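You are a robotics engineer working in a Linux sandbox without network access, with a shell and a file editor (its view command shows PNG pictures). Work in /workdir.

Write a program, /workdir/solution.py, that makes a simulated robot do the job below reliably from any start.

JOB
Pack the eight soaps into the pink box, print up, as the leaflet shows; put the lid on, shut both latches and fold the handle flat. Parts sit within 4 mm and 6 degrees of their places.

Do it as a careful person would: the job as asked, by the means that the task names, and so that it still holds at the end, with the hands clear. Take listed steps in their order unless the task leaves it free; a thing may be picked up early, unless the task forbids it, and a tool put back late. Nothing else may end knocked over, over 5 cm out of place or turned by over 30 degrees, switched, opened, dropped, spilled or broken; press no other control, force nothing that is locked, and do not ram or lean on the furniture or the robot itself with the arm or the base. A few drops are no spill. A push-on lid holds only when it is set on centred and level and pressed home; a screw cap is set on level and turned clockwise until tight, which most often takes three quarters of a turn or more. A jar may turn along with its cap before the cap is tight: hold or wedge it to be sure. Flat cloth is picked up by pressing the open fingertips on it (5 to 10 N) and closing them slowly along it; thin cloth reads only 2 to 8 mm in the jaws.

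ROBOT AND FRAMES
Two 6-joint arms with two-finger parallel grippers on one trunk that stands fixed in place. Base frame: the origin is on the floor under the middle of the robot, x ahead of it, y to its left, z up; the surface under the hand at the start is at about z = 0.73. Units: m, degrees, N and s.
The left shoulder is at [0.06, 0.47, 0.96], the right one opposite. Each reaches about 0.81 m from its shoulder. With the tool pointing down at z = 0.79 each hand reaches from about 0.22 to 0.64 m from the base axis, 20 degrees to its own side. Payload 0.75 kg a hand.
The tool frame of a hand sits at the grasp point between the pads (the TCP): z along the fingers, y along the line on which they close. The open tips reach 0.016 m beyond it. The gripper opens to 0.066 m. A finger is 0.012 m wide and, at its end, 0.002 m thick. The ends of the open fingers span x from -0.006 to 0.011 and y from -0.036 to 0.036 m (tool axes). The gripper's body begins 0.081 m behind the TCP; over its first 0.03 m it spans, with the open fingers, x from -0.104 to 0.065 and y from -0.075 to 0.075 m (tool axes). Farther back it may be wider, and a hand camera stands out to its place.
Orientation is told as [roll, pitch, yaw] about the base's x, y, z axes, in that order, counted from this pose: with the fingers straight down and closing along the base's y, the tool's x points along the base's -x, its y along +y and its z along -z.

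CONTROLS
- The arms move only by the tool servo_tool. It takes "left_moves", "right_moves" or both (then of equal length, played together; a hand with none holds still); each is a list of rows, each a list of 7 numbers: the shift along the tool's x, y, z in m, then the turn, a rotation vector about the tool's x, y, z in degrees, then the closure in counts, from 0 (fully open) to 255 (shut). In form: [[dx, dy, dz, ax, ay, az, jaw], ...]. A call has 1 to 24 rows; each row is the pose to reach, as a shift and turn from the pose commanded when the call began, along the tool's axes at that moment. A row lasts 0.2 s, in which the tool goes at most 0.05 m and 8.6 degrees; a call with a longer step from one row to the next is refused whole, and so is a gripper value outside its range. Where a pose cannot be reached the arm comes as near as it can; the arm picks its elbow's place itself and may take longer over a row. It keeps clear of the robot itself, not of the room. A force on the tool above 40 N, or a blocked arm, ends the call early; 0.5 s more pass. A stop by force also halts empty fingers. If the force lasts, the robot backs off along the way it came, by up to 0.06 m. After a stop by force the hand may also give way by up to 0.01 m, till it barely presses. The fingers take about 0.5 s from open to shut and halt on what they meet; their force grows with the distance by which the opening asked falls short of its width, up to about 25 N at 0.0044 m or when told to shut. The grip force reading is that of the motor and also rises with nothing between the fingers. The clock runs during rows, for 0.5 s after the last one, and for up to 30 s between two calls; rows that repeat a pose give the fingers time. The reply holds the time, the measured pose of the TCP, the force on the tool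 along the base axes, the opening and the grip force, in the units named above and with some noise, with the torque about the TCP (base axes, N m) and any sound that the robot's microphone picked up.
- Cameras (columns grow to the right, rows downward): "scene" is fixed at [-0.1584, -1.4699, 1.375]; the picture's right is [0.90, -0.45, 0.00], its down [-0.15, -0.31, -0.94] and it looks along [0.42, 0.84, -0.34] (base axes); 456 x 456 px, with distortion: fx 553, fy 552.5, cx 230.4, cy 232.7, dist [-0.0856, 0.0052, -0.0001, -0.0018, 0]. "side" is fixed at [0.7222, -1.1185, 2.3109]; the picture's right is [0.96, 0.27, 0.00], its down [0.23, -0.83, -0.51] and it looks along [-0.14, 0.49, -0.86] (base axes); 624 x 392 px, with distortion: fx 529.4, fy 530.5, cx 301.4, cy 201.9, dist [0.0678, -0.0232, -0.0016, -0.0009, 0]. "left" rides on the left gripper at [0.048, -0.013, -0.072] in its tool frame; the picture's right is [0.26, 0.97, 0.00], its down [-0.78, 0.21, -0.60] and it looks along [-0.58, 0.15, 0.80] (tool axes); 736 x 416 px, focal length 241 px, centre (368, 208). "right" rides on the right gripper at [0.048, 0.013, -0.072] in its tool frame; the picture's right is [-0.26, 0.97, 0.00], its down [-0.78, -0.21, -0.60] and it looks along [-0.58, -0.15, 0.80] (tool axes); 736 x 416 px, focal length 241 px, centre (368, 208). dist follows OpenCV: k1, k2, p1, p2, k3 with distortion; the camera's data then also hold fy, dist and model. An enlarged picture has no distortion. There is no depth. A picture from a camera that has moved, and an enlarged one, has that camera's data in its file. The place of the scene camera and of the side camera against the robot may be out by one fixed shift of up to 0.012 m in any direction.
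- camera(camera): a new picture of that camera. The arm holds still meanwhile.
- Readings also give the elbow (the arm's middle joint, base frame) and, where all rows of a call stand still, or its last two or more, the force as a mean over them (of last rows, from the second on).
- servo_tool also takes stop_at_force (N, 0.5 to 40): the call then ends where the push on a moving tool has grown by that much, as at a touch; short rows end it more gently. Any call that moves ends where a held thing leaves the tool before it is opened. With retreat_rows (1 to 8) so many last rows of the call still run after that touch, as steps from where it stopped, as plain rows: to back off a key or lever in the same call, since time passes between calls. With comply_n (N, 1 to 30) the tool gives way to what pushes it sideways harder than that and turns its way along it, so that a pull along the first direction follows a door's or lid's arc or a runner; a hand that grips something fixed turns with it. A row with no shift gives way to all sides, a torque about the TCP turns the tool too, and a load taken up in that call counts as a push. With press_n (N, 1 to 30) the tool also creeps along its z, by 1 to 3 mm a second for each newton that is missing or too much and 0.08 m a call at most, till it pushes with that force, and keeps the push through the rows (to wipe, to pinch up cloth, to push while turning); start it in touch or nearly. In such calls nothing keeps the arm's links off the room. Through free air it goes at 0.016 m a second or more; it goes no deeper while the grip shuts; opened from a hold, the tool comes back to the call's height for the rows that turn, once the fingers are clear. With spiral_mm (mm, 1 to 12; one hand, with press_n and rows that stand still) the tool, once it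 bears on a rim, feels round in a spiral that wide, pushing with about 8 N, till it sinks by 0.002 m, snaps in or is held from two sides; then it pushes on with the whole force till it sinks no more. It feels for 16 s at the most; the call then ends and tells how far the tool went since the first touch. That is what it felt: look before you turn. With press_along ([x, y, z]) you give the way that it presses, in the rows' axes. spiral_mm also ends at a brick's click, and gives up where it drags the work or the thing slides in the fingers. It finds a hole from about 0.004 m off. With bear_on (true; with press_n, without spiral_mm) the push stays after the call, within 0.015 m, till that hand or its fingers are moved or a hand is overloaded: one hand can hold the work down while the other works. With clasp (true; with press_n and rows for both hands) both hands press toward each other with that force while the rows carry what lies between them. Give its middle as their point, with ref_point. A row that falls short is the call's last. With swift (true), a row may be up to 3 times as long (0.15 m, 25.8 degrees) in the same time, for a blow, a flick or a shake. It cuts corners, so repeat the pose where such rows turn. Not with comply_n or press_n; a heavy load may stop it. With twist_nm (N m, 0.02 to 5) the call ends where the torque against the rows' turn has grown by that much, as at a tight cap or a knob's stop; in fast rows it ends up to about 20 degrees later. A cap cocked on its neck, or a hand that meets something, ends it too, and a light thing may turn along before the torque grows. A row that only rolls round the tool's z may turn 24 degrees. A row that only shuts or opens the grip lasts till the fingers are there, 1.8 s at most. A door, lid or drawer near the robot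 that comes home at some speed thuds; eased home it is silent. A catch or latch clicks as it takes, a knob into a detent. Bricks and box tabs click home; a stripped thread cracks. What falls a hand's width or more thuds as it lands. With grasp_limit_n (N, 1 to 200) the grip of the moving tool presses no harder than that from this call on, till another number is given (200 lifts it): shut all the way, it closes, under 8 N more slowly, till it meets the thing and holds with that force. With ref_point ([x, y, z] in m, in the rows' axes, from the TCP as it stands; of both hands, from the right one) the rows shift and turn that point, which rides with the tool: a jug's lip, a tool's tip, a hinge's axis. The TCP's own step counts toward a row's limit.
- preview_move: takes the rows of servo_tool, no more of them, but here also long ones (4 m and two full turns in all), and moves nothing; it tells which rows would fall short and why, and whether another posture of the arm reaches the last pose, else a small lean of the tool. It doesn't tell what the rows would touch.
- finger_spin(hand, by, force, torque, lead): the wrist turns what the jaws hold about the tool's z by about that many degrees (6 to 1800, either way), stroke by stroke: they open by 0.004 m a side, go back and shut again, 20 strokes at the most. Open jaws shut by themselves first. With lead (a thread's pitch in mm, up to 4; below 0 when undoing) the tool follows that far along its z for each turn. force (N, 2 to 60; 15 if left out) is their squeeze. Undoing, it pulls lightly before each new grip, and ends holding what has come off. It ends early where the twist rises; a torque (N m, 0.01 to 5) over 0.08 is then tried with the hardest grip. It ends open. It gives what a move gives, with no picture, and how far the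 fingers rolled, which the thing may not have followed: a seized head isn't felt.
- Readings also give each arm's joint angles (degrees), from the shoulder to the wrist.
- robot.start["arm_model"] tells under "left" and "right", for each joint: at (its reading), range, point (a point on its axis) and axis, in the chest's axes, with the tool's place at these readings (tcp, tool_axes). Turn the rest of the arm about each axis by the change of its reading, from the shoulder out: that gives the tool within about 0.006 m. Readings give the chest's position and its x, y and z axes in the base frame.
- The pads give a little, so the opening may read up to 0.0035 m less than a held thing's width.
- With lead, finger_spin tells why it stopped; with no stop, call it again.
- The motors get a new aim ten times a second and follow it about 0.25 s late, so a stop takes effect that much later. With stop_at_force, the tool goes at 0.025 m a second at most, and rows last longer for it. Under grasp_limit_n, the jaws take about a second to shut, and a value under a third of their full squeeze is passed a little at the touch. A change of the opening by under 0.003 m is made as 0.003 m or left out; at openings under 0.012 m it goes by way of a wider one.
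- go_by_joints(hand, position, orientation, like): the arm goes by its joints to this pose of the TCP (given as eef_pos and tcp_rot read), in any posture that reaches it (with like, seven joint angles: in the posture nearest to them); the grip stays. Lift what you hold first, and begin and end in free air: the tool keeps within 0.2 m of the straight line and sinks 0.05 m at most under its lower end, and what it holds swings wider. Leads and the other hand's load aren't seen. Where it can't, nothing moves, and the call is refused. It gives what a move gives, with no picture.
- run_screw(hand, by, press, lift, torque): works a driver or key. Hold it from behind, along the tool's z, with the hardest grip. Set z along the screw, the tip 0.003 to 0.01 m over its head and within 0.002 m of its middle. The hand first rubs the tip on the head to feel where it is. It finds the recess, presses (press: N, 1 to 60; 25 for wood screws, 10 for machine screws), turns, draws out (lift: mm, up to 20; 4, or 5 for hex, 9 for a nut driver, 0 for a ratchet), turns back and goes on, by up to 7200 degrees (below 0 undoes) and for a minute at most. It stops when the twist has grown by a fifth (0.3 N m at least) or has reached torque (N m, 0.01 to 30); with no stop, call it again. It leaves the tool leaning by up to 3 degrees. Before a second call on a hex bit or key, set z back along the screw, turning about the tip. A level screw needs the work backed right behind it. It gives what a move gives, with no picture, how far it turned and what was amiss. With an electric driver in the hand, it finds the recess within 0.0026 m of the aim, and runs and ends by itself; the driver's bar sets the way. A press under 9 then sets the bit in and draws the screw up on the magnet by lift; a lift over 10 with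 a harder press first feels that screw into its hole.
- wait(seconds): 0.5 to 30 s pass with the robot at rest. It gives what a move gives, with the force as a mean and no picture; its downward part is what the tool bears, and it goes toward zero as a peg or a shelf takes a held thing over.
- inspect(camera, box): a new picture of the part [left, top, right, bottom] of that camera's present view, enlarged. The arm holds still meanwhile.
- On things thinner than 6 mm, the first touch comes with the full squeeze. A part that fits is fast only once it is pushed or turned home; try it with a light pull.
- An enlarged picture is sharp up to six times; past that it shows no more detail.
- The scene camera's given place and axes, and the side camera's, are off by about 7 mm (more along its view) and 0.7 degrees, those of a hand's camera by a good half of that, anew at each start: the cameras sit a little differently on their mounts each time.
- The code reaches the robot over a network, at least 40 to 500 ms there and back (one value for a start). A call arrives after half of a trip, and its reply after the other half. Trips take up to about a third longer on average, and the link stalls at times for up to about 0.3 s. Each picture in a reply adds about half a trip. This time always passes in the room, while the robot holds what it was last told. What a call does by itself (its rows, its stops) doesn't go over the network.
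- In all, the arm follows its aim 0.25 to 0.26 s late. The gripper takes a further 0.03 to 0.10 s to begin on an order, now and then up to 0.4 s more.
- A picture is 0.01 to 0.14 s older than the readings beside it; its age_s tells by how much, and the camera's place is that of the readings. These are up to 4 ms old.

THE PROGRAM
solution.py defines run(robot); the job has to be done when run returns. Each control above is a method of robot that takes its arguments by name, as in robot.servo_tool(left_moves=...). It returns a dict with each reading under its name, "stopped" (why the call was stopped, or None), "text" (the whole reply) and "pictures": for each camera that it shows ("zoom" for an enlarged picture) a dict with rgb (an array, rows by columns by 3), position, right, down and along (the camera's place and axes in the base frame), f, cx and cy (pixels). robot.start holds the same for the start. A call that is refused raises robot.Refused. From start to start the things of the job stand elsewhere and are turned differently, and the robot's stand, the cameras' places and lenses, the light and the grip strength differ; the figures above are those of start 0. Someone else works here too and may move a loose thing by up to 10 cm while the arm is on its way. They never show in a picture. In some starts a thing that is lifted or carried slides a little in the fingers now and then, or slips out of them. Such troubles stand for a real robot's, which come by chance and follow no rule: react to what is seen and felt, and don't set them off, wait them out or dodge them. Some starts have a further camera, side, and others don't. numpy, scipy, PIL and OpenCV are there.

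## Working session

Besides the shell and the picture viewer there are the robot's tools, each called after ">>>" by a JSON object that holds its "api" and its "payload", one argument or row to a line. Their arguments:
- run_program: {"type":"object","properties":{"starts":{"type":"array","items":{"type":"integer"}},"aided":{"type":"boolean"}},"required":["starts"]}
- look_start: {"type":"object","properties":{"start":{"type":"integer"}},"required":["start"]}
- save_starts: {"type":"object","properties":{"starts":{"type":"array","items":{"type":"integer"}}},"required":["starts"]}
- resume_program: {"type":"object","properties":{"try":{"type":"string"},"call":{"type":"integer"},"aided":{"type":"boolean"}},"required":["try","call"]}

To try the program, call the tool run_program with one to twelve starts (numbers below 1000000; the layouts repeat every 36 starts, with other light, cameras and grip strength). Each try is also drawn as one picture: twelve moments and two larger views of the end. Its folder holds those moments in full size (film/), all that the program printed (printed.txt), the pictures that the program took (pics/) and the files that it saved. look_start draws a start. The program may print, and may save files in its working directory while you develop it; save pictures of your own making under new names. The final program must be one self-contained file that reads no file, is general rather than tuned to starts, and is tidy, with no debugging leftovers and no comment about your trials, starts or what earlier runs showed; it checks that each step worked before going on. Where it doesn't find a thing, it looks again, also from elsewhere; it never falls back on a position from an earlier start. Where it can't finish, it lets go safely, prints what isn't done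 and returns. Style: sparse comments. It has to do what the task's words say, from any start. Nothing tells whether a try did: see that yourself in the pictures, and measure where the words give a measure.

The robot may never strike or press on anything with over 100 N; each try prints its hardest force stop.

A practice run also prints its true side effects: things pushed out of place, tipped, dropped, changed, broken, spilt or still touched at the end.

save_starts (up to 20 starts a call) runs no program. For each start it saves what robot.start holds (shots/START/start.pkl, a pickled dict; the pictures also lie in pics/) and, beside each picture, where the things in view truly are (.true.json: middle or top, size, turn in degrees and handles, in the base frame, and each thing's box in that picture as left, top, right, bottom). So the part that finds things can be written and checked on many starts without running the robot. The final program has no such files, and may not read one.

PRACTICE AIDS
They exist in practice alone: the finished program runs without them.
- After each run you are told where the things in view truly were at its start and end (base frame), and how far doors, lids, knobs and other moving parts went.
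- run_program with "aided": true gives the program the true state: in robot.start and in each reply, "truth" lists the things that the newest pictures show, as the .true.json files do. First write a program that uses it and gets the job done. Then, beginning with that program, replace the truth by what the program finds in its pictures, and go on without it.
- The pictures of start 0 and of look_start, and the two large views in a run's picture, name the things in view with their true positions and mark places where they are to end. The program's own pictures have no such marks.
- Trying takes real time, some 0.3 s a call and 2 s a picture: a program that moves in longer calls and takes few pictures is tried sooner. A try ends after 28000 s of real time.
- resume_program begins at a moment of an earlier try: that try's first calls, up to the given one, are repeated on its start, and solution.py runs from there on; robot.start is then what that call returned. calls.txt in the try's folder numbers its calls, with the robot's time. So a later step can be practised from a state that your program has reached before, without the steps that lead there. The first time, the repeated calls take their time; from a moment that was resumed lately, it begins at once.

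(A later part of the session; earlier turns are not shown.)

>>> {"api": "run_program", "payload": {
  "starts": [101,104,105,106,107,110,111,113,115,119,125,131],
  "aided": true
}}

```text
start 101: the program ran to its end; ended at 908 s after 527 calls; force stops 0; side effects: none; picture: runs/024_start101/film.png
truly, at the start (base frame, m): storage box middle [0.484, -0.253, 0.805], turned 166.0 degrees; soap pack middle [0.296, 0.254, 0.747], turned -93.0 degrees; soap pack middle [0.468, 0.022, 0.747], turned -92.0 degrees; soap pack middle [0.594, 0.188, 0.745], turned -87.0 degrees; soap pack middle [0.272, 0.041, 0.752], turned -93.0 degrees; soap pack middle [0.48, 0.191, 0.752], turned -85.0 degrees; soap pack middle [0.363, 0.049, 0.747], turned -78.0 degrees; soap pack middle [0.563, 0.047, 0.747], turned -74.0 degrees; soap pack middle [0.388, 0.217, 0.745], turned -79.0 degrees; soap box lid middle [0.445, -0.557, 0.741], turned 19.0 degrees; pink box right latch middle [0.333, -0.214, 0.841], turned to 168.0 degrees (shut 0.0, open 168.0)
truly, at the end (base frame, m): storage box middle [0.415, -0.266, 0.805], turned 99.0 degrees; soap pack middle [0.426, -0.335, 0.75], turned 9.0 degrees; soap pack middle [0.405, -0.196, 0.785], turned 9.0 degrees; soap pack middle [0.426, -0.335, 0.818], turned -171.0 degrees; soap pack middle [0.416, -0.266, 0.755], turned -171.0 degrees; soap pack middle [0.415, -0.266, 0.799], turned -171.0 degrees; soap pack middle [0.405, -0.197, 0.75], turned -171.0 degrees; soap pack middle [0.426, -0.336, 0.785], turned -171.0 degrees; soap pack middle [0.405, -0.197, 0.818], turned 9.0 degrees; soap box lid middle [0.416, -0.266, 0.88], turned -81.0 degrees; pink box left latch middle [0.44, -0.428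, 0.87], turned to 0.0 degrees (shut 0.0, open 168.0); soap lid carry handle middle [0.391, -0.27, 0.887], turned to -0.0 degrees (shut 0.0, open 90.0)
truly, parts that move: pink box right latch turns from 0 (shut) to 168 (open) degrees: 168 at the start, -0 to 168 on the way, 0 at the end; pink box left latch turns from 0 (shut) to 168 (open) degrees: 168 at the start, -0 to 168 on the way, 0 at the end; soap lid carry handle turns from 0 (shut) to 90 (open) degrees: 90 at the start, -0 to 92 on the way, -0 at the end
[66]regrip [0. 9. 0.] 0.004105496676808332; [87]regrip [12.   18.    0.02] 0.0024884461617060982; [463][463] ! heard: click; [489][489] ! heard: click; [527]The box is packed and shut. wall 805

start 104: the program ran to its end; ended at 496 s after 278 calls; force stops 0; side effects: none; picture: runs/024_start104/film.png
truly, at the start (base frame, m): storage box middle [0.555, -0.302, 0.805], turned 46.0 degrees; soap pack middle [0.305, 0.222, 0.747], turned -94.0 degrees; soap pack middle [0.486, 0.036, 0.747], turned -92.0 degrees; soap pack middle [0.59, 0.228, 0.745], turned 109.0 degrees; soap pack middle [0.295, -0.048, 0.752], turned -76.0 degrees; soap pack middle [0.47, 0.175, 0.752], turned -92.0 degrees; soap pack middle [0.392, -0.009, 0.747], turned -97.0 degrees; soap pack middle [0.616, -0.005, 0.747], turned -83.0 degrees; soap pack middle [0.392, 0.152, 0.745], turned -86.0 degrees; soap box lid middle [0.443, -0.609, 0.741], turned 3.0 degrees; pink box left latch middle [0.446, -0.414, 0.841], turned to 168.0 degrees (shut 0.0, open 168.0)
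truly, at the end (base frame, m): storage box middle [0.445, -0.282, 0.805], turned 97.0 degrees; soap pack middle [0.438, -0.211, 0.75], turned 8.0 degrees; soap pack middle [0.456, -0.352, 0.785], turned -173.0 degrees; soap pack middle [0.59, 0.228, 0.745], turned 109.0 degrees; soap pack middle [0.445, -0.283, 0.755], turned 7.0 degrees; soap pack middle [0.466, 0.176, 0.752], turned -96.0 degrees; soap pack middle [0.454, -0.353, 0.75], turned -172.0 degrees; soap pack middle [0.627, -0.007, 0.747], turned -93.0 degrees; soap pack middle [0.392, 0.152, 0.745], turned -86.0 degrees; soap box lid middle [0.443, -0.609, 0.741], turned 3.0 degrees; pink box left latch middle [0.465, -0.437, 0.841], turned to 167.9 degrees (shut 0.0, open 168.0); soap lid carry handle middle [0.443, -0.609, 0.773], turned to 90.0 degrees (shut 0.0, open 90.0)
truly, parts that move: pink box left latch turns from 0 (shut) to 168 (open) degrees: 168 at the start, 167.9 to 168 on the way, 167.9 at the end; soap lid carry handle turns from 0 (shut) to 90 (open) degrees: 90 at the start, 90 to 90 on the way, 90 at the end; pink box right latch turns from 0 (shut) to 168 (open) degrees: 168 at the start, 167.9 to 168 on the way, 167.9 at the end
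[62]regrip [0. 9. 0.] 0.004706367489429167; [229]red soap does not follow fingers; [238]red soap does not follow fingers; [247]red soap does not follow fingers; [257]red soap does not follow fingers; [267]red soap does not follow fingers; [276]red soap does not follow fingers; [278]Not done: packing soaps, putting lid on, shutting latches, folding handle wall 488

start 105: the program ran to its end; ended at 1044 s after 657 calls; force stops 0; side effects: none; picture: runs/024_start105/film.png
truly, at the start (base frame, m): storage box middle [0.562, -0.321, 0.805], turned 167.0 degrees; soap pack middle [0.278, 0.106, 0.747], turned -76.0 degrees; soap pack middle [0.474, -0.108, 0.747], turned -91.0 degrees; soap pack middle [0.579, 0.101, 0.745], turned 87.0 degrees; soap pack middle [0.324, -0.038, 0.752], turned 134.0 degrees; soap pack middle [0.469, 0.191, 0.752], turned -86.0 degrees; soap pack middle [0.295, -0.311, 0.747], turned -77.0 degrees; soap pack middle [0.557, -0.066, 0.747], turned -86.0 degrees; soap pack middle [0.37, 0.2, 0.745], turned -88.0 degrees; soap box lid middle [0.474, -0.691, 0.741], turned 147.0 degrees; pink box right latch middle [0.411, -0.286, 0.841], turned to 168.0 degrees (shut 0.0, open 168.0)
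truly, at the end (base frame, m): storage box middle [0.435, -0.278, 0.805], turned -84.0 degrees; soap pack middle [0.441, -0.348, 0.75], turned 6.0 degrees; soap pack middle [0.428, -0.208, 0.75], turned 5.0 degrees; soap pack middle [0.443, -0.348, 0.818], turned 7.0 degrees; soap pack middle [0.434, -0.279, 0.755], turned 7.0 degrees; soap pack middle [0.433, -0.28, 0.799], turned -172.0 degrees; soap pack middle [0.427, -0.209, 0.785], turned 7.0 degrees; soap pack middle [0.44, -0.349, 0.785], turned 5.0 degrees; soap pack middle [0.428, -0.209, 0.818], turned 6.0 degrees; soap box lid middle [0.436, -0.278, 0.88], turned 96.0 degrees; pink box right latch middle [0.452, -0.44, 0.87], turned to 0.0 degrees (shut 0.0, open 168.0); soap lid carry handle middle [0.46, -0.275, 0.887], turned to -0.0 degrees (shut 0.0, open 90.0)
truly, parts that move: pink box right latch turns from 0 (shut) to 168 (open) degrees: 168 at the start, -0 to 168 on the way, 0 at the end; soap lid carry handle turns from 0 (shut) to 90 (open) degrees: 90 at the start, -0 to 90.4 on the way, -0 at the end; pink box left latch turns from 0 (shut) to 168 (open) degrees: 167.9 at the start, -0 to 167.9 on the way, 0 at the end
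[136]regrip [0.    9.    0.005] 0.004883517727262046; [165][165] ! stopped in row 9 (right hand): held thing left tool; commanded pose is now measured one; [165]right arm was stopped; [179]red soap lies elsewhere; [212]a finger landed on red soap; [221][221] ! stopped in row 9 (right hand): held thing left tool; commanded pose is now measured one; [221]right arm was stopped; [420][420] ! stopped in row 8 (left hand): held thing left tool; commanded pose is now measured one; [420]left arm was stopped; [499][499] ! stopped in row 8 (right hand): held thing left tool; commanded pose is now measured one; [499]right arm was stopped; [593][593] ! heard: click; [622][622] ! heard: click; [657]The box is packed and shut. wall 978

start 106: the program ran to its end; ended at 560 s after 390 calls; force stops 0; side effects: none; picture: runs/024_start106/film.png
truly, at the start (base frame, m): storage box middle [0.392, -0.137, 0.805], turned -90.0 degrees; soap pack middle [0.223, 0.287, 0.747], turned -82.0 degrees; soap pack middle [0.433, 0.104, 0.747], turned -90.0 degrees; soap pack middle [0.539, 0.306, 0.745], turned -75.0 degrees; soap pack middle [0.241, -0.072, 0.752], turned -82.0 degrees; soap pack middle [0.43, 0.249, 0.752], turned -82.0 degrees; soap pack middle [0.271, 0.117, 0.747], turned 129.0 degrees; soap pack middle [0.542, 0.127, 0.747], turned -108.0 degrees; soap pack middle [0.322, 0.263, 0.745], turned -98.0 degrees; soap box lid middle [0.536, -0.511, 0.741], turned 138.0 degrees; pink box left latch middle [0.392, 0.019, 0.841], turned to 168.0 degrees (shut 0.0, open 168.0); pink box right latch middle [0.393, -0.293, 0.841], turned to 168.0 degrees (shut 0.0, open 168.0)
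truly, at the end (base frame, m): storage box middle [0.392, -0.137, 0.805], turned -90.0 degrees; soap pack middle [0.223, 0.287, 0.747], turned -82.0 degrees; soap pack middle [0.433, 0.104, 0.747], turned -90.0 degrees; soap pack middle [0.539, 0.306, 0.745], turned -75.0 degrees; soap pack middle [0.241, -0.072, 0.752], turned -82.0 degrees; soap pack middle [0.43, 0.249, 0.752], turned -82.0 degrees; soap pack middle [0.271, 0.117, 0.747], turned 129.0 degrees; soap pack middle [0.542, 0.127, 0.747], turned -108.0 degrees; soap pack middle [0.322, 0.263, 0.745], turned -98.0 degrees; soap box lid middle [0.536, -0.511, 0.741], turned 138.0 degrees; pink box right latch middle [0.393, -0.293, 0.841], turned to 168.0 degrees (shut 0.0, open 168.0); soap lid carry handle middle [0.536, -0.511, 0.773], turned to 90.0 degrees (shut 0.0, open 90.0)
truly, parts that move: pink box left latch turns from 0 (shut) to 168 (open) degrees: 168 at the start, 168 to 168 on the way, 168 at the end; pink box right latch turns from 0 (shut) to 168 (open) degrees: 168 at the start, 168 to 168 on the way, 168 at the end; soap lid carry handle turns from 0 (shut) to 90 (open) degrees: 90 at the start, 90 to 90 on the way, 90 at the end
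[68]not found: green soap; [131]not found: green soap; [196]not found: green soap; [259]not found: green soap; [324]not found: green soap; [388]not found: green soap; [390]Not done: finding things, packing soaps, putting lid on, shutting latches, folding handle wall 541

start 107: the program ran to its end; ended at 586 s after 331 calls; force stops 0; side effects: none; picture: runs/024_start107/film.png
truly, at the start (base frame, m): storage box middle [0.325, -0.233, 0.805], turned -88.0 degrees; soap pack middle [0.229, 0.176, 0.747], turned -91.0 degrees; soap pack middle [0.373, 0.046, 0.747], turned 91.0 degrees; soap pack middle [0.547, 0.309, 0.745], turned -118.0 degrees; soap pack middle [0.255, 0.033, 0.752], turned 81.0 degrees; soap pack middle [0.429, 0.271, 0.752], turned -105.0 degrees; soap pack middle [0.567, -0.188, 0.747], turned 92.0 degrees; soap pack middle [0.502, 0.001, 0.747], turned -101.0 degrees; soap pack middle [0.31, 0.176, 0.745], turned -91.0 degrees; soap box lid middle [0.426, -0.59, 0.741], turned -176.0 degrees; pink box left latch middle [0.321, -0.077, 0.841], turned to 168.0 degrees (shut 0.0, open 168.0); pink box right latch middle [0.329, -0.389, 0.841], turned to 168.0 degrees (shut 0.0, open 168.0)
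truly, at the end (base frame, m): storage box middle [0.402, -0.262, 0.805], turned -83.0 degrees; soap pack middle [0.229, 0.176, 0.747], turned -91.0 degrees; soap pack middle [0.373, 0.046, 0.747], turned 91.0 degrees; soap pack middle [0.547, 0.309, 0.745], turned -118.0 degrees; soap pack middle [0.255, 0.033, 0.752], turned 81.0 degrees; soap pack middle [0.429, 0.271, 0.752], turned -105.0 degrees; soap pack middle [0.392, -0.191, 0.75], turned 6.0 degrees; soap pack middle [0.502, 0.001, 0.747], turned -101.0 degrees; soap pack middle [0.31, 0.176, 0.745], turned -91.0 degrees; soap box lid middle [0.426, -0.59, 0.741], turned -176.0 degrees; pink box right latch middle [0.422, -0.416, 0.841], turned to 168.0 degrees (shut 0.0, open 168.0); soap lid carry handle middle [0.426, -0.59, 0.773], turned to 90.0 degrees (shut 0.0, open 90.0)
truly, parts that move: pink box left latch turns from 0 (shut) to 168 (open) degrees: 168 at the start, 168 to 168 on the way, 168 at the end; pink box right latch turns from 0 (shut) to 168 (open) degrees: 168 at the start, 168 to 168 on the way, 168 at the end; soap lid carry handle turns from 0 (shut) to 90 (open) degrees: 90 at the start, 90 to 90 on the way, 90 at the end
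[93]regrip [0.    9.    0.005] 0.005137241867804648; [106][106] ! stopped in row 6 (right hand): held thing left tool; commanded pose is now measured one; [106]right arm was stopped; [152]not found: red soap; [196]not found: red soap; [241]not found: red soap; [286]not found: red soap; [329]not found: red soap; [331]Not done: packing soaps, putting lid on, shutting latches, folding handle wall 546

start 110: the program ran to its end; ended at 1382 s after 812 calls; force stops 0; side effects: none; picture: runs/024_start110/film.png
truly, at the start (base frame, m): storage box middle [0.499, -0.145, 0.805], turned -91.0 degrees; soap pack middle [0.331, 0.215, 0.747], turned -85.0 degrees; soap pack middle [0.342, 0.06, 0.747], turned 88.0 degrees; soap pack middle [0.634, 0.251, 0.745], turned -95.0 degrees; soap pack middle [0.336, -0.162, 0.752], turned 99.0 degrees; soap pack middle [0.535, 0.267, 0.752], turned -90.0 degrees; soap pack middle [0.458, 0.117, 0.747], turned -74.0 degrees; soap pack middle [0.597, 0.101, 0.747], turned -60.0 degrees; soap pack middle [0.448, 0.318, 0.745], turned 82.0 degrees; soap box lid middle [0.504, -0.517, 0.741], turned 29.0 degrees; pink box left latch middle [0.502, 0.01, 0.841], turned to 168.0 degrees (shut 0.0, open 168.0); pink box right latch middle [0.497, -0.301, 0.841], turned to 168.0 degrees (shut 0.0, open 168.0)
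truly, at the end (base frame, m): storage box middle [0.39, -0.244, 0.805], turned -82.0 degrees; soap pack middle [0.4, -0.314, 0.785], turned -173.0 degrees; soap pack middle [0.398, -0.314, 0.75], turned 7.0 degrees; soap pack middle [0.382, -0.175, 0.818], turned 8.0 degrees; soap pack middle [0.391, -0.245, 0.755], turned -172.0 degrees; soap pack middle [0.391, -0.244, 0.799], turned 8.0 degrees; soap pack middle [0.382, -0.174, 0.75], turned -173.0 degrees; soap pack middle [0.4, -0.315, 0.818], turned 8.0 degrees; soap box lid middle [0.39, -0.243, 0.88], turned -82.0 degrees; pink box right latch middle [0.412, -0.406, 0.87], turned to 0.0 degrees (shut 0.0, open 168.0); soap lid carry handle middle [0.391, -0.243, 0.912], turned to 91.7 degrees (shut 0.0, open 90.0)
truly, parts that move: pink box left latch turns from 0 (shut) to 168 (open) degrees: 168 at the start, 0 to 168 on the way, 0 at the end; pink box right latch turns from 0 (shut) to 168 (open) degrees: 168 at the start, 0 to 168 on the way, 0 at the end; soap lid carry handle turns from 0 (shut) to 90 (open) degrees: 90 at the start, 79.8 to 92 on the way, 91.7 at the end
[95]regrip [0. 9. 0.] 0.005137241867804648; [171][171] ! stopped in row 8 (right hand): held thing left tool; commanded pose is now measured one; [171]right arm was stopped; [410][410] ! stopped in row 6 (right hand): held thing left tool; commanded pose is now measured one; [410]right arm was stopped; [599]lid does not go down; [607][607] ! stopped in row 10 (right hand): held thing left tool; commanded pose is now measured one; [607]right arm was stopped; [663]lid does not go down; [732][732] ! heard: click; [761][761] ! heard: click; [763]a latch has not shut; [769]box is not where it was; [778]box is not where it was; [789]box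 is not where it was; [799]box is not where it was; [809]box is not where it was; [812]Not done: shutting latches, folding handle wall 1231

start 111: the program ran to its end; ended at 1029 s after 646 calls; force stops 0; side effects: none; picture: runs/024_start111/film.png
truly, at the start (base frame, m): storage box middle [0.426, -0.316, 0.805], turned 0.0 degrees; soap pack middle [0.297, 0.18, 0.747], turned -107.0 degrees; soap pack middle [0.573, -0.158, 0.747], turned 172.0 degrees; soap pack middle [0.576, 0.201, 0.745], turned -102.0 degrees; soap pack middle [0.276, -0.054, 0.752], turned 108.0 degrees; soap pack middle [0.473, 0.17, 0.752], turned -96.0 degrees; soap pack middle [0.421, -0.021, 0.747], turned 70.0 degrees; soap pack middle [0.535, 0.004, 0.747], turned -104.0 degrees; soap pack middle [0.385, 0.168, 0.745], turned -90.0 degrees; soap box lid middle [0.395, -0.603, 0.741], turned 82.0 degrees; pink box left latch middle [0.27, -0.317, 0.841], turned to 168.0 degrees (shut 0.0, open 168.0)
truly, at the end (base frame, m): storage box middle [0.478, -0.281, 0.805], turned -84.0 degrees; soap pack middle [0.472, -0.209, 0.75], turned -173.0 degrees; soap pack middle [0.485, -0.352, 0.818], turned 6.0 degrees; soap pack middle [0.478, -0.283, 0.755], turned 6.0 degrees; soap pack middle [0.479, -0.281, 0.799], turned -174.0 degrees; soap pack middle [0.471, -0.21, 0.785], turned 5.0 degrees; soap pack middle [0.485, -0.352, 0.75], turned 7.0 degrees; soap pack middle [0.471, -0.21, 0.818], turned 6.0 degrees; soap box lid middle [0.476, -0.28, 0.88], turned 96.0 degrees; pink box right latch middle [0.495, -0.444, 0.87], turned to 0.0 degrees (shut 0.0, open 168.0); soap lid carry handle middle [0.477, -0.28, 0.912], turned to 88.9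 degrees (shut 0.0, open 90.0)
truly, parts that move: pink box left latch turns from 0 (shut) to 168 (open) degrees: 168 at the start, 0 to 168 on the way, 0 at the end; soap lid carry handle turns from 0 (shut) to 90 (open) degrees: 90 at the start, 88.9 to 91.3 on the way, 88.9 at the end; pink box right latch turns from 0 (shut) to 168 (open) degrees: 168 at the start, 0 to 168 on the way, 0 at the end
[116]regrip [0.    9.    0.005] 0.005137241867804648; [387][387] ! stopped in row 9 (left hand): held thing left tool; commanded pose is now measured one; [387]left arm was stopped; [497][497] ! heard: click; [526][526] ! heard: click; [529]a latch has not shut; [535]box is not where it was; [581]box is not where it was; [592]box is not where it was; [632]box is not where it was; [643]box is not where it was; [646]Not done: shutting latches, folding handle wall 944

start 113: the program ran to its end; ended at 889 s after 521 calls; force stops 0; side effects: none; picture: runs/024_start113/film.png
truly, at the start (base frame, m): storage box middle [0.554, -0.239, 0.805], turned 174.0 degrees; soap pack middle [0.293, 0.264, 0.747], turned -95.0 degrees; soap pack middle [0.485, -0.03, 0.747], turned 153.0 degrees; soap pack middle [0.585, 0.118, 0.745], turned -106.0 degrees; soap pack middle [0.321, -0.08, 0.752], turned -99.0 degrees; soap pack middle [0.468, 0.205, 0.752], turned -90.0 degrees; soap pack middle [0.378, 0.105, 0.747], turned -90.0 degrees; soap pack middle [0.278, 0.083, 0.747], turned 81.0 degrees; soap pack middle [0.383, 0.286, 0.745], turned -91.0 degrees; soap box lid middle [0.427, -0.563, 0.741], turned 174.0 degrees; pink box right latch middle [0.399, -0.223, 0.841], turned to 168.0 degrees (shut 0.0, open 168.0)
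truly, at the end (base frame, m): storage box middle [0.46, -0.274, 0.805], turned -83.0 degrees; soap pack middle [0.453, -0.205, 0.785], turned 8.0 degrees; soap pack middle [0.468, -0.344, 0.785], turned -173.0 degrees; soap pack middle [0.469, -0.343, 0.818], turned -173.0 degrees; soap pack middle [0.46, -0.275, 0.799], turned -173.0 degrees; soap pack middle [0.461, -0.275, 0.755], turned 7.0 degrees; soap pack middle [0.469, -0.346, 0.75], turned -173.0 degrees; soap pack middle [0.452, -0.204, 0.75], turned 9.0 degrees; soap pack middle [0.454, -0.204, 0.818], turned -173.0 degrees; soap box lid middle [0.459, -0.275, 0.88], turned 97.0 degrees; pink box right latch middle [0.48, -0.436, 0.87], turned to 0.0 degrees (shut 0.0, open 168.0); soap lid carry handle middle [0.484, -0.272, 0.887], turned to -0.0 degrees (shut 0.0, open 90.0)
truly, parts that move: pink box right latch turns from 0 (shut) to 168 (open) degrees: 168 at the start, -0 to 168 on the way, 0 at the end; soap lid carry handle turns from 0 (shut) to 90 (open) degrees: 90 at the start, -0 to 90 on the way, -0 at the end; pink box left latch turns from 0 (shut) to 168 (open) degrees: 167.9 at the start, 0 to 167.9 on the way, 0 at the end
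[74]regrip [0. 9. 0.] 0.005137241867804648; [471][471] ! heard: click; [497][497] ! heard: click; [521]The box is packed and shut. wall 871

start 115: the program ran to its end; ended at 1225 s after 624 calls; force stops 0; side effects: none; picture: runs/024_start115/film.png
truly, at the start (base frame, m): storage box middle [0.438, -0.25, 0.805], turned -90.0 degrees; soap pack middle [0.275, 0.161, 0.747], turned 58.0 degrees; soap pack middle [0.356, -0.009, 0.747], turned 122.0 degrees; soap pack middle [0.587, 0.234, 0.745], turned -23.0 degrees; soap pack middle [0.284, -0.208, 0.752], turned -97.0 degrees; soap pack middle [0.474, 0.202, 0.752], turned -90.0 degrees; soap pack middle [0.638, -0.181, 0.747], turned -15.0 degrees; soap pack middle [0.565, -0.021, 0.747], turned -17.0 degrees; soap pack middle [0.379, 0.196, 0.745], turned -91.0 degrees; soap box lid middle [0.47, -0.618, 0.741], turned -108.0 degrees; pink box left latch middle [0.438, -0.094, 0.841], turned to 168.0 degrees (shut 0.0, open 168.0); pink box right latch middle [0.438, -0.406, 0.841], turned to 168.0 degrees (shut 0.0, open 168.0)
truly, at the end (base frame, m): storage box middle [0.428, -0.297, 0.805], turned -83.0 degrees; soap pack middle [0.437, -0.37, 0.75], turned 7.0 degrees; soap pack middle [0.42, -0.227, 0.75], turned 7.0 degrees; soap pack middle [0.436, -0.367, 0.818], turned -173.0 degrees; soap pack middle [0.429, -0.298, 0.755], turned -172.0 degrees; soap pack middle [0.428, -0.298, 0.799], turned 8.0 degrees; soap pack middle [0.437, -0.367, 0.785], turned 7.0 degrees; soap pack middle [0.42, -0.227, 0.785], turned -174.0 degrees; soap pack middle [0.421, -0.227, 0.818], turned 8.0 degrees; soap box lid middle [0.43, -0.297, 0.88], turned 97.0 degrees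; pink box right latch middle [0.449, -0.459, 0.87], turned to 0.0 degrees (shut 0.0, open 168.0); soap lid carry handle middle [0.455, -0.294, 0.887], turned to -0.0 degrees (shut 0.0, open 90.0)
truly, parts that move: pink box left latch turns from 0 (shut) to 168 (open) degrees: 168 at the start, 0 to 168 on the way, 0 at the end; pink box right latch turns from 0 (shut) to 168 (open) degrees: 168 at the start, 0 to 168 on the way, 0 at the end; soap lid carry handle turns from 0 (shut) to 90 (open) degrees: 90 at the start, -0 to 92 on the way, -0 at the end
[120]regrip [0. 9. 0.] 0.004333520800676741; [185]regrip [-14.    21.     0.03] 0.0029107894009581803; [192]fingers missed red soap; [543][543] ! heard: click; [600][600] ! heard: click; [624]The box is packed and shut. wall 1118

start 119: the program ran to its end; ended at 314 s after 160 calls; force stops 0; side effects: none; picture: runs/024_start119/film.png
truly, at the start (base frame, m): storage box middle [0.622, -0.324, 0.805], turned -167.0 degrees; soap pack middle [0.386, 0.2, 0.747], turned 65.0 degrees; soap pack middle [0.601, -0.091, 0.747], turned -89.0 degrees; soap pack middle [0.695, 0.166, 0.745], turned -107.0 degrees; soap pack middle [0.389, -0.134, 0.752], turned 81.0 degrees; soap pack middle [0.586, 0.184, 0.752], turned -88.0 degrees; soap pack middle [0.51, -0.058, 0.747], turned -85.0 degrees; soap pack middle [0.68, -0.099, 0.747], turned 94.0 degrees; soap pack middle [0.5, 0.09, 0.745], turned -81.0 degrees; soap box lid middle [0.578, -0.658, 0.741], turned -93.0 degrees; pink box right latch middle [0.47, -0.358, 0.841], turned to 168.0 degrees (shut 0.0, open 168.0)
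truly, at the end (base frame, m): storage box middle [0.622, -0.324, 0.805], turned -167.0 degrees; soap pack middle [0.386, 0.2, 0.747], turned 65.0 degrees; soap pack middle [0.439, 0.042, 0.747], turned -89.0 degrees; soap pack middle [0.695, 0.166, 0.745], turned -107.0 degrees; soap pack middle [0.378, -0.749, 0.752], turned 0.0 degrees; soap pack middle [0.586, 0.184, 0.752], turned -88.0 degrees; soap pack middle [0.419, -0.59, 0.747], turned 89.0 degrees; soap pack middle [0.688, -0.096, 0.747], turned 95.0 degrees; soap pack middle [0.507, 0.326, 0.745], turned 0.0 degrees; soap box lid middle [0.578, -0.658, 0.741], turned -93.0 degrees; pink box right latch middle [0.47, -0.358, 0.841], turned to 168.0 degrees (shut 0.0, open 168.0); soap lid carry handle middle [0.578, -0.658, 0.773], turned to 90.0 degrees (shut 0.0, open 90.0)
truly, parts that move: pink box right latch turns from 0 (shut) to 168 (open) degrees: 168 at the start, 168 to 168 on the way, 168 at the end; soap lid carry handle turns from 0 (shut) to 90 (open) degrees: 90 at the start, 90 to 90 on the way, 90 at the end
[107]red soap does not follow fingers; [116]red soap does not follow fingers; [125]red soap does not follow fingers; [157]red soap does not follow fingers; [157]no room for box; [157]no room for box; [160]Not done: packing soaps, putting lid on, shutting latches, folding handle wall 399

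start 125: the program ran to its end; ended at 998 s after 646 calls; force stops 0; side effects: none; picture: runs/024_start125/film.png
truly, at the start (base frame, m): storage box middle [0.435, -0.258, 0.805], turned 8.0 degrees; soap pack middle [0.235, 0.229, 0.747], turned -96.0 degrees; soap pack middle [0.436, 0.046, 0.747], turned -85.0 degrees; soap pack middle [0.56, -0.071, 0.745], turned 10.0 degrees; soap pack middle [0.245, 0.04, 0.752], turned -95.0 degrees; soap pack middle [0.515, 0.23, 0.752], turned 63.0 degrees; soap pack middle [0.33, 0.065, 0.747], turned -91.0 degrees; soap pack middle [0.534, 0.047, 0.747], turned -111.0 degrees; soap pack middle [0.381, 0.238, 0.745], turned 0.0 degrees; soap box lid middle [0.439, -0.608, 0.741], turned -143.0 degrees; pink box left latch middle [0.281, -0.281, 0.841], turned to 168.0 degrees (shut 0.0, open 168.0)
truly, at the end (base frame, m): storage box middle [0.424, -0.263, 0.805], turned -81.0 degrees; soap pack middle [0.436, -0.333, 0.785], turned -171.0 degrees; soap pack middle [0.413, -0.193, 0.785], turned 8.0 degrees; soap pack middle [0.415, -0.194, 0.818], turned 8.0 degrees; soap pack middle [0.424, -0.263, 0.755], turned -171.0 degrees; soap pack middle [0.425, -0.264, 0.799], turned 9.0 degrees; soap pack middle [0.436, -0.333, 0.75], turned -172.0 degrees; soap pack middle [0.412, -0.191, 0.75], turned 11.0 degrees; soap pack middle [0.435, -0.333, 0.818], turned 9.0 degrees; soap box lid middle [0.425, -0.264, 0.88], turned 99.0 degrees; pink box right latch middle [0.449, -0.424, 0.87], turned to 0.0 degrees (shut 0.0, open 168.0); soap lid carry handle middle [0.45, -0.26, 0.887], turned to -0.0 degrees (shut 0.0, open 90.0)
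truly, parts that move: pink box left latch turns from 0 (shut) to 168 (open) degrees: 168 at the start, 0 to 168 on the way, 0 at the end; soap lid carry handle turns from 0 (shut) to 90 (open) degrees: 90 at the start, -0 to 90 on the way, -0 at the end; pink box right latch turns from 0 (shut) to 168 (open) degrees: 168 at the start, 0 to 168 on the way, 0 at the end
[182]regrip [0. 9. 0.] 0.0037758815971217358; [263][263] ! stopped in row 18 (left hand): held thing left tool; commanded pose is now measured one; [263]left arm was stopped; [554][554] ! heard: click; [611][611] ! heard: click; [646]The box is packed and shut. wall 1005

start 131: the program ran to its end; ended at 989 s after 583 calls; force stops 0; side effects: none; picture: runs/024_start131/film.png
truly, at the start (base frame, m): storage box middle [0.444, -0.248, 0.805], turned 81.0 degrees; soap pack middle [0.353, 0.242, 0.747], turned 100.0 degrees; soap pack middle [0.572, 0.023, 0.747], turned -41.0 degrees; soap pack middle [0.63, 0.168, 0.745], turned -95.0 degrees; soap pack middle [0.327, 0.03, 0.752], turned -89.0 degrees; soap pack middle [0.525, 0.197, 0.752], turned -89.0 degrees; soap pack middle [0.44, 0.004, 0.747], turned -92.0 degrees; soap pack middle [0.643, -0.161, 0.747], turned 98.0 degrees; soap pack middle [0.436, 0.155, 0.745], turned -91.0 degrees; soap box lid middle [0.67, -0.545, 0.741], turned 1.0 degrees; pink box left latch middle [0.42, -0.402, 0.841], turned to 168.0 degrees (shut 0.0, open 168.0)
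truly, at the end (base frame, m): storage box middle [0.406, -0.289, 0.805], turned -82.0 degrees; soap pack middle [0.397, -0.218, 0.75], turned -173.0 degrees; soap pack middle [0.415, -0.36, 0.785], turned 8.0 degrees; soap pack middle [0.398, -0.219, 0.818], turned -172.0 degrees; soap pack middle [0.406, -0.288, 0.755], turned -172.0 degrees; soap pack middle [0.406, -0.29, 0.799], turned 8.0 degrees; soap pack middle [0.417, -0.358, 0.75], turned -173.0 degrees; soap pack middle [0.396, -0.219, 0.785], turned 9.0 degrees; soap pack middle [0.417, -0.36, 0.818], turned 7.0 degrees; soap box lid middle [0.405, -0.29, 0.88], turned 98.0 degrees; pink box right latch middle [0.428, -0.451, 0.87], turned to 0.0 degrees (shut 0.0, open 168.0); soap lid carry handle middle [0.43, -0.286, 0.887], turned to -0.0 degrees (shut 0.0, open 90.0)
truly, parts that move: pink box left latch turns from 0 (shut) to 168 (open) degrees: 168 at the start, 0 to 168 on the way, 0 at the end; soap lid carry handle turns from 0 (shut) to 90 (open) degrees: 90 at the start, -0 to 91.4 on the way, -0 at the end; pink box right latch turns from 0 (shut) to 168 (open) degrees: 168 at the start, 0 to 168 on the way, 0 at the end
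[111]regrip [0. 9. 0.] 0.003970903740501866; [499][499] ! heard: click; [554][554] ! heard: click; [583]The box is packed and shut. wall 932
```

```bash
cd /workdir && wc -l dev/src/*.py && cat dev/src/a_core.py
```

```text
   208 dev/src/a_core.py
   368 dev/src/b_vision.py
    98 dev/src/c_world.py
    68 dev/src/d_room.py
   205 dev/src/e_arm.py
   219 dev/src/f_plan.py
   290 dev/src/g_look.py
   200 dev/src/h_handle.py
   155 dev/src/i_pack.py
   217 dev/src/j_close.py
    40 dev/src/k_run.py
  2068 total
"""Pack eight soaps into the pink box, put the lid on, shut the latches, fold the handle."""
import base64
import itertools

import cv2
import numpy as np
from scipy.spatial.transform import Rotation

# ---------------------------------------------------------------- poses (4 x 4, or stacks of them)

DEG = np.pi / 180
TABLE = 0.73


def pose(p=(0, 0, 0), R=np.eye(3)):
    p, R = np.asarray(p, float), np.asarray(R)
    T = np.zeros(np.broadcast_shapes(p.shape[:-1], R.shape[:-2]) + (4, 4))
    T[..., :3, :3], T[..., :3, 3], T[..., 3, 3] = R, p, 1
    return T


def shift(x=0.0, y=0.0, z=0.0):
    return pose(np.stack(np.broadcast_arrays(x, y, z), -1))


def up(height):
    return shift(z=height)


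def turn(axis, degrees):
    c, s = np.cos(degrees * DEG), np.sin(degrees * DEG)
    i, j = ((1, 2), (2, 0), (0, 1))['xyz'.index(axis)]
    T = np.tile(np.eye(4), np.shape(c) + (1, 1))
    T[..., i, i], T[..., i, j], T[..., j, i], T[..., j, j] = c, -s, s, c
    return T


def flat(x, y, yaw, z=TABLE):
    return shift(x, y, z) @ turn('z', yaw)


def inv(T):
    R = np.swapaxes(T[..., :3, :3], -1, -2)
    return pose(-(R @ T[..., :3, 3:])[..., 0], R)


def apply(T, points):
    return np.asarray(points) @ np.swapaxes(T[..., :3, :3], -1, -2) + T[..., None, :3, 3]


def from_twist(twist):
    """Shift in m, then rotation vector in radians."""
    return pose(twist[..., :3], Rotation.from_rotvec(twist[..., 3:]).as_matrix())


def to_twist(T):
    return np.concatenate([T[..., :3, 3], Rotation.from_matrix(T[..., :3, :3]).as_rotvec()], -1)


def adjoint(T):
    R = T[:3, :3]
    return np.block([[R, np.cross(T[:3, 3], R.T).T], [np.zeros((3, 3)), R]])


def between(A, B, parts):
    """Poses at these parts of the straight way from A to B."""
    return A @ from_twist(np.outer(parts, to_twist(inv(A) @ B)))


def yaw_of(T):
    return np.arctan2(T[..., 1, 0], T[..., 0, 0]) / DEG


def tilt_of(T):
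    return np.arccos(np.clip(T[..., 2, 2], -1, 1)) / DEG


def wrap(degrees, period=360):
    return (degrees + period / 2) % period - period / 2


def norm(v):
    return np.linalg.norm(v, axis=-1)


def unit(v):
    return v / (norm(v)[..., None] + 1e-12)


def spread(metres, degrees):
    return np.array([metres] * 3 + [degrees * DEG] * 3)


def grid(*axes):
    return np.stack(np.meshgrid(*axes, indexing='ij'), -1).reshape(-1, len(axes))


# ---------------------------------------------------------------- the robot

HANDS = ('right', 'left')
SHOULDER = {'left': np.array([0.06, 0.47, 0.96]), 'right': np.array([0.06, -0.47, 0.96])}
UPPER_ARM, FOREARM, HAND = 0.3059, 0.3, 0.2
# Joints: azimuth, upper arm elevation, elbow bend, forearm roll, wrist bend, wrist roll.
JOINT_LOW = np.array([-110, 8, 6, -170, 10, -171])
JOINT_HIGH = np.array([110, 135, 150, 170, 123, 171])
STIFFNESS = np.array([3.3, 3.3, 0.65, 0.65])  # N m a degree, from the upper arm to the wrist bend
DOWN = pose(R=np.diag([-1.0, 1.0, -1.0]))
TIP = shift(0.0035, 0, 0.0156)
OPEN = 0.066


def joint_frames(hand, q):
    T, frames = pose(SHOULDER[hand]), []
    angles = np.moveaxis(q * [1, -1, 1, 1, 1, 1], -1, 0)
    for axis, angle, length in zip('zyyxyx', angles, (0, UPPER_ARM, FOREARM, 0, 0, HAND)):
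        T = T @ turn(axis, angle)
        frames.append(T)
        T = T @ shift(length)
    return frames + [T @ turn('y', 90)]


def forward(hand, q):
    return joint_frames(hand, q)[-1]


def joints(hand, T):
    """Joint angles for a tool pose; beyond reach the elbow bend turns negative."""
    wrist = T[..., :3, 3] - HAND * T[..., :3, 2] - SHOULDER[hand]
    cos = (norm(wrist) ** 2 - UPPER_ARM ** 2 - FOREARM ** 2) / (2 * UPPER_ARM * FOREARM)
    bend = np.arccos(np.clip(cos, -1, 1))
    azimuth = np.arctan2(wrist[..., 1], wrist[..., 0]) / DEG
    rise = (np.arctan2(wrist[..., 2], norm(wrist[..., :2]))
            + np.arctan2(FOREARM * np.sin(bend), UPPER_ARM + FOREARM * np.cos(bend))) / DEG
    M = inv(turn('z', azimuth) @ turn('y', bend / DEG - rise)) @ T @ turn('y', -90)
    return np.stack([azimuth, rise, bend / DEG - 100 * np.maximum(cos - 1, 0),
                     np.arctan2(M[..., 1, 0], -M[..., 2, 0]) / DEG,
                     np.arccos(np.clip(M[..., 0, 0], -1, 1)) / DEG,
                     np.arctan2(M[..., 0, 1], M[..., 0, 2]) / DEG], -1)


def joint_margin(q):
    return np.minimum(q - JOINT_LOW, JOINT_HIGH - q).min(-1)


def gravity_torques(hand, q, load):
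    frames = joint_frames(hand, q)
    elbow, wrist, tool = (frames[i][..., :3, 3] for i in (2, 4, 6))
    gripper = (wrist + tool) / 2 - 0.01 * frames[6][..., :3, 0]
    torques = []
    for i, axis in ((1, 1), (2, 1), (3, 0), (4, 1)):
        masses = ((elbow, 1.0 * (i < 2)), (wrist, 1.0 * (i < 3)), (gripper, 0.9), (tool, load))
        moment = sum(mass * (place - frames[i][..., :3, 3]) for place, mass in masses)
        torques.append((np.cross(moment, [0, 0, -9.8]) * frames[i][..., :3, axis]).sum(-1))
    return np.stack(torques, -1) * [-1, 1, 1, 1]


def bearing_down(hand, q):
    """How far each joint's command has to lead it for the tool to press down with one newton."""
    extra = np.zeros(q.shape)
    extra[..., 1:5] = (gravity_torques(hand, q, 1 / 9.8) - gravity_torques(hand, q, 0)) / STIFFNESS
    return extra


def finger_points(gap, heights=(0, 0.01, 0.02, 0.035, 0.057, 0.067)):
    """Corners of one finger's cross-sections at these heights over its tip, in the tool frame."""
    return np.array([[x, gap / 2 + y, 0.0156 - h] for h in heights
                     for x in (-0.0011 - 0.38 * h, 0.0079 + 0.21 * h + 0.3 * max(h - 0.035, 0))
                     for y in (0.09 * h, min(0.0023 + 0.42 * h, 0.028))])


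# ---------------------------------------------------------------- the things

SOAP = {'red': np.array([0.113, 0.058, 0.035]), 'green': np.array([0.121, 0.060, 0.044]),
        'cream': np.array([0.113, 0.056, 0.030])}
NAMES = {kind: kind + ' soap' * (kind in SOAP) for kind in (*SOAP, 'box', 'lid', 'leaflet', 'platform')}
MASS = {'red': 0.202, 'green': 0.28, 'cream': 0.165, 'lid': 0.2}

# The box's frame lies in the middle of its foot, the lid's in the middle of its lower edge,
# a soap's in the middle of its printed face; x runs along each. Outlines are half length,
# half width and corner radius.
BOX_HEIGHT, BOX_FLOOR, SKIRT = 0.15, 0.003, 0.0157
RIM_OUT, RIM_IN = np.array([0.1462, 0.095, 0.0384]), np.array([0.1354, 0.084, 0.0287])
FOOT_OUT, FOOT_IN = np.array([0.1157, 0.0666, 0.021]), np.array([0.1141, 0.0647, 0.019])
BRACKET = np.array([0.1606, 0.0459, 0.137])
LID_OUT, LID_SEAT = np.array([0.1513, 0.1, 0.0425]), 0.139


def outline_distance(points, outline):
    q = np.abs(points[..., :2]) - outline[..., :2] + outline[..., 2:]
    return norm(np.maximum(q, 0)) + np.minimum(q.max(-1), 0) - outline[..., 2]


def outline_points(outline, z, along=18, across=8, corner=5):
    """Points and outward normals round a rounded rectangle."""
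    a, b, r = outline
    angles = (np.arange(4 * corner) + 0.5) / corner * np.pi / 2
    rows = [[np.sign(c) * (a - r) + r * c, np.sign(s) * (b - r) + r * s, z, c, s, 0]
            for c, s in zip(np.cos(angles), np.sin(angles))]
    for s in (1, -1):
        rows += [[t * (a - r), s * b, z, 0, s, 0] for t in np.linspace(-1, 1, along)]
        rows += [[s * a, t * (b - r), z, s, 0, 0] for t in np.linspace(-1, 1, across)]
    return np.hsplit(np.array(rows), 2)


def block_corners(low, high):
    return grid(*zip(low, high))
```

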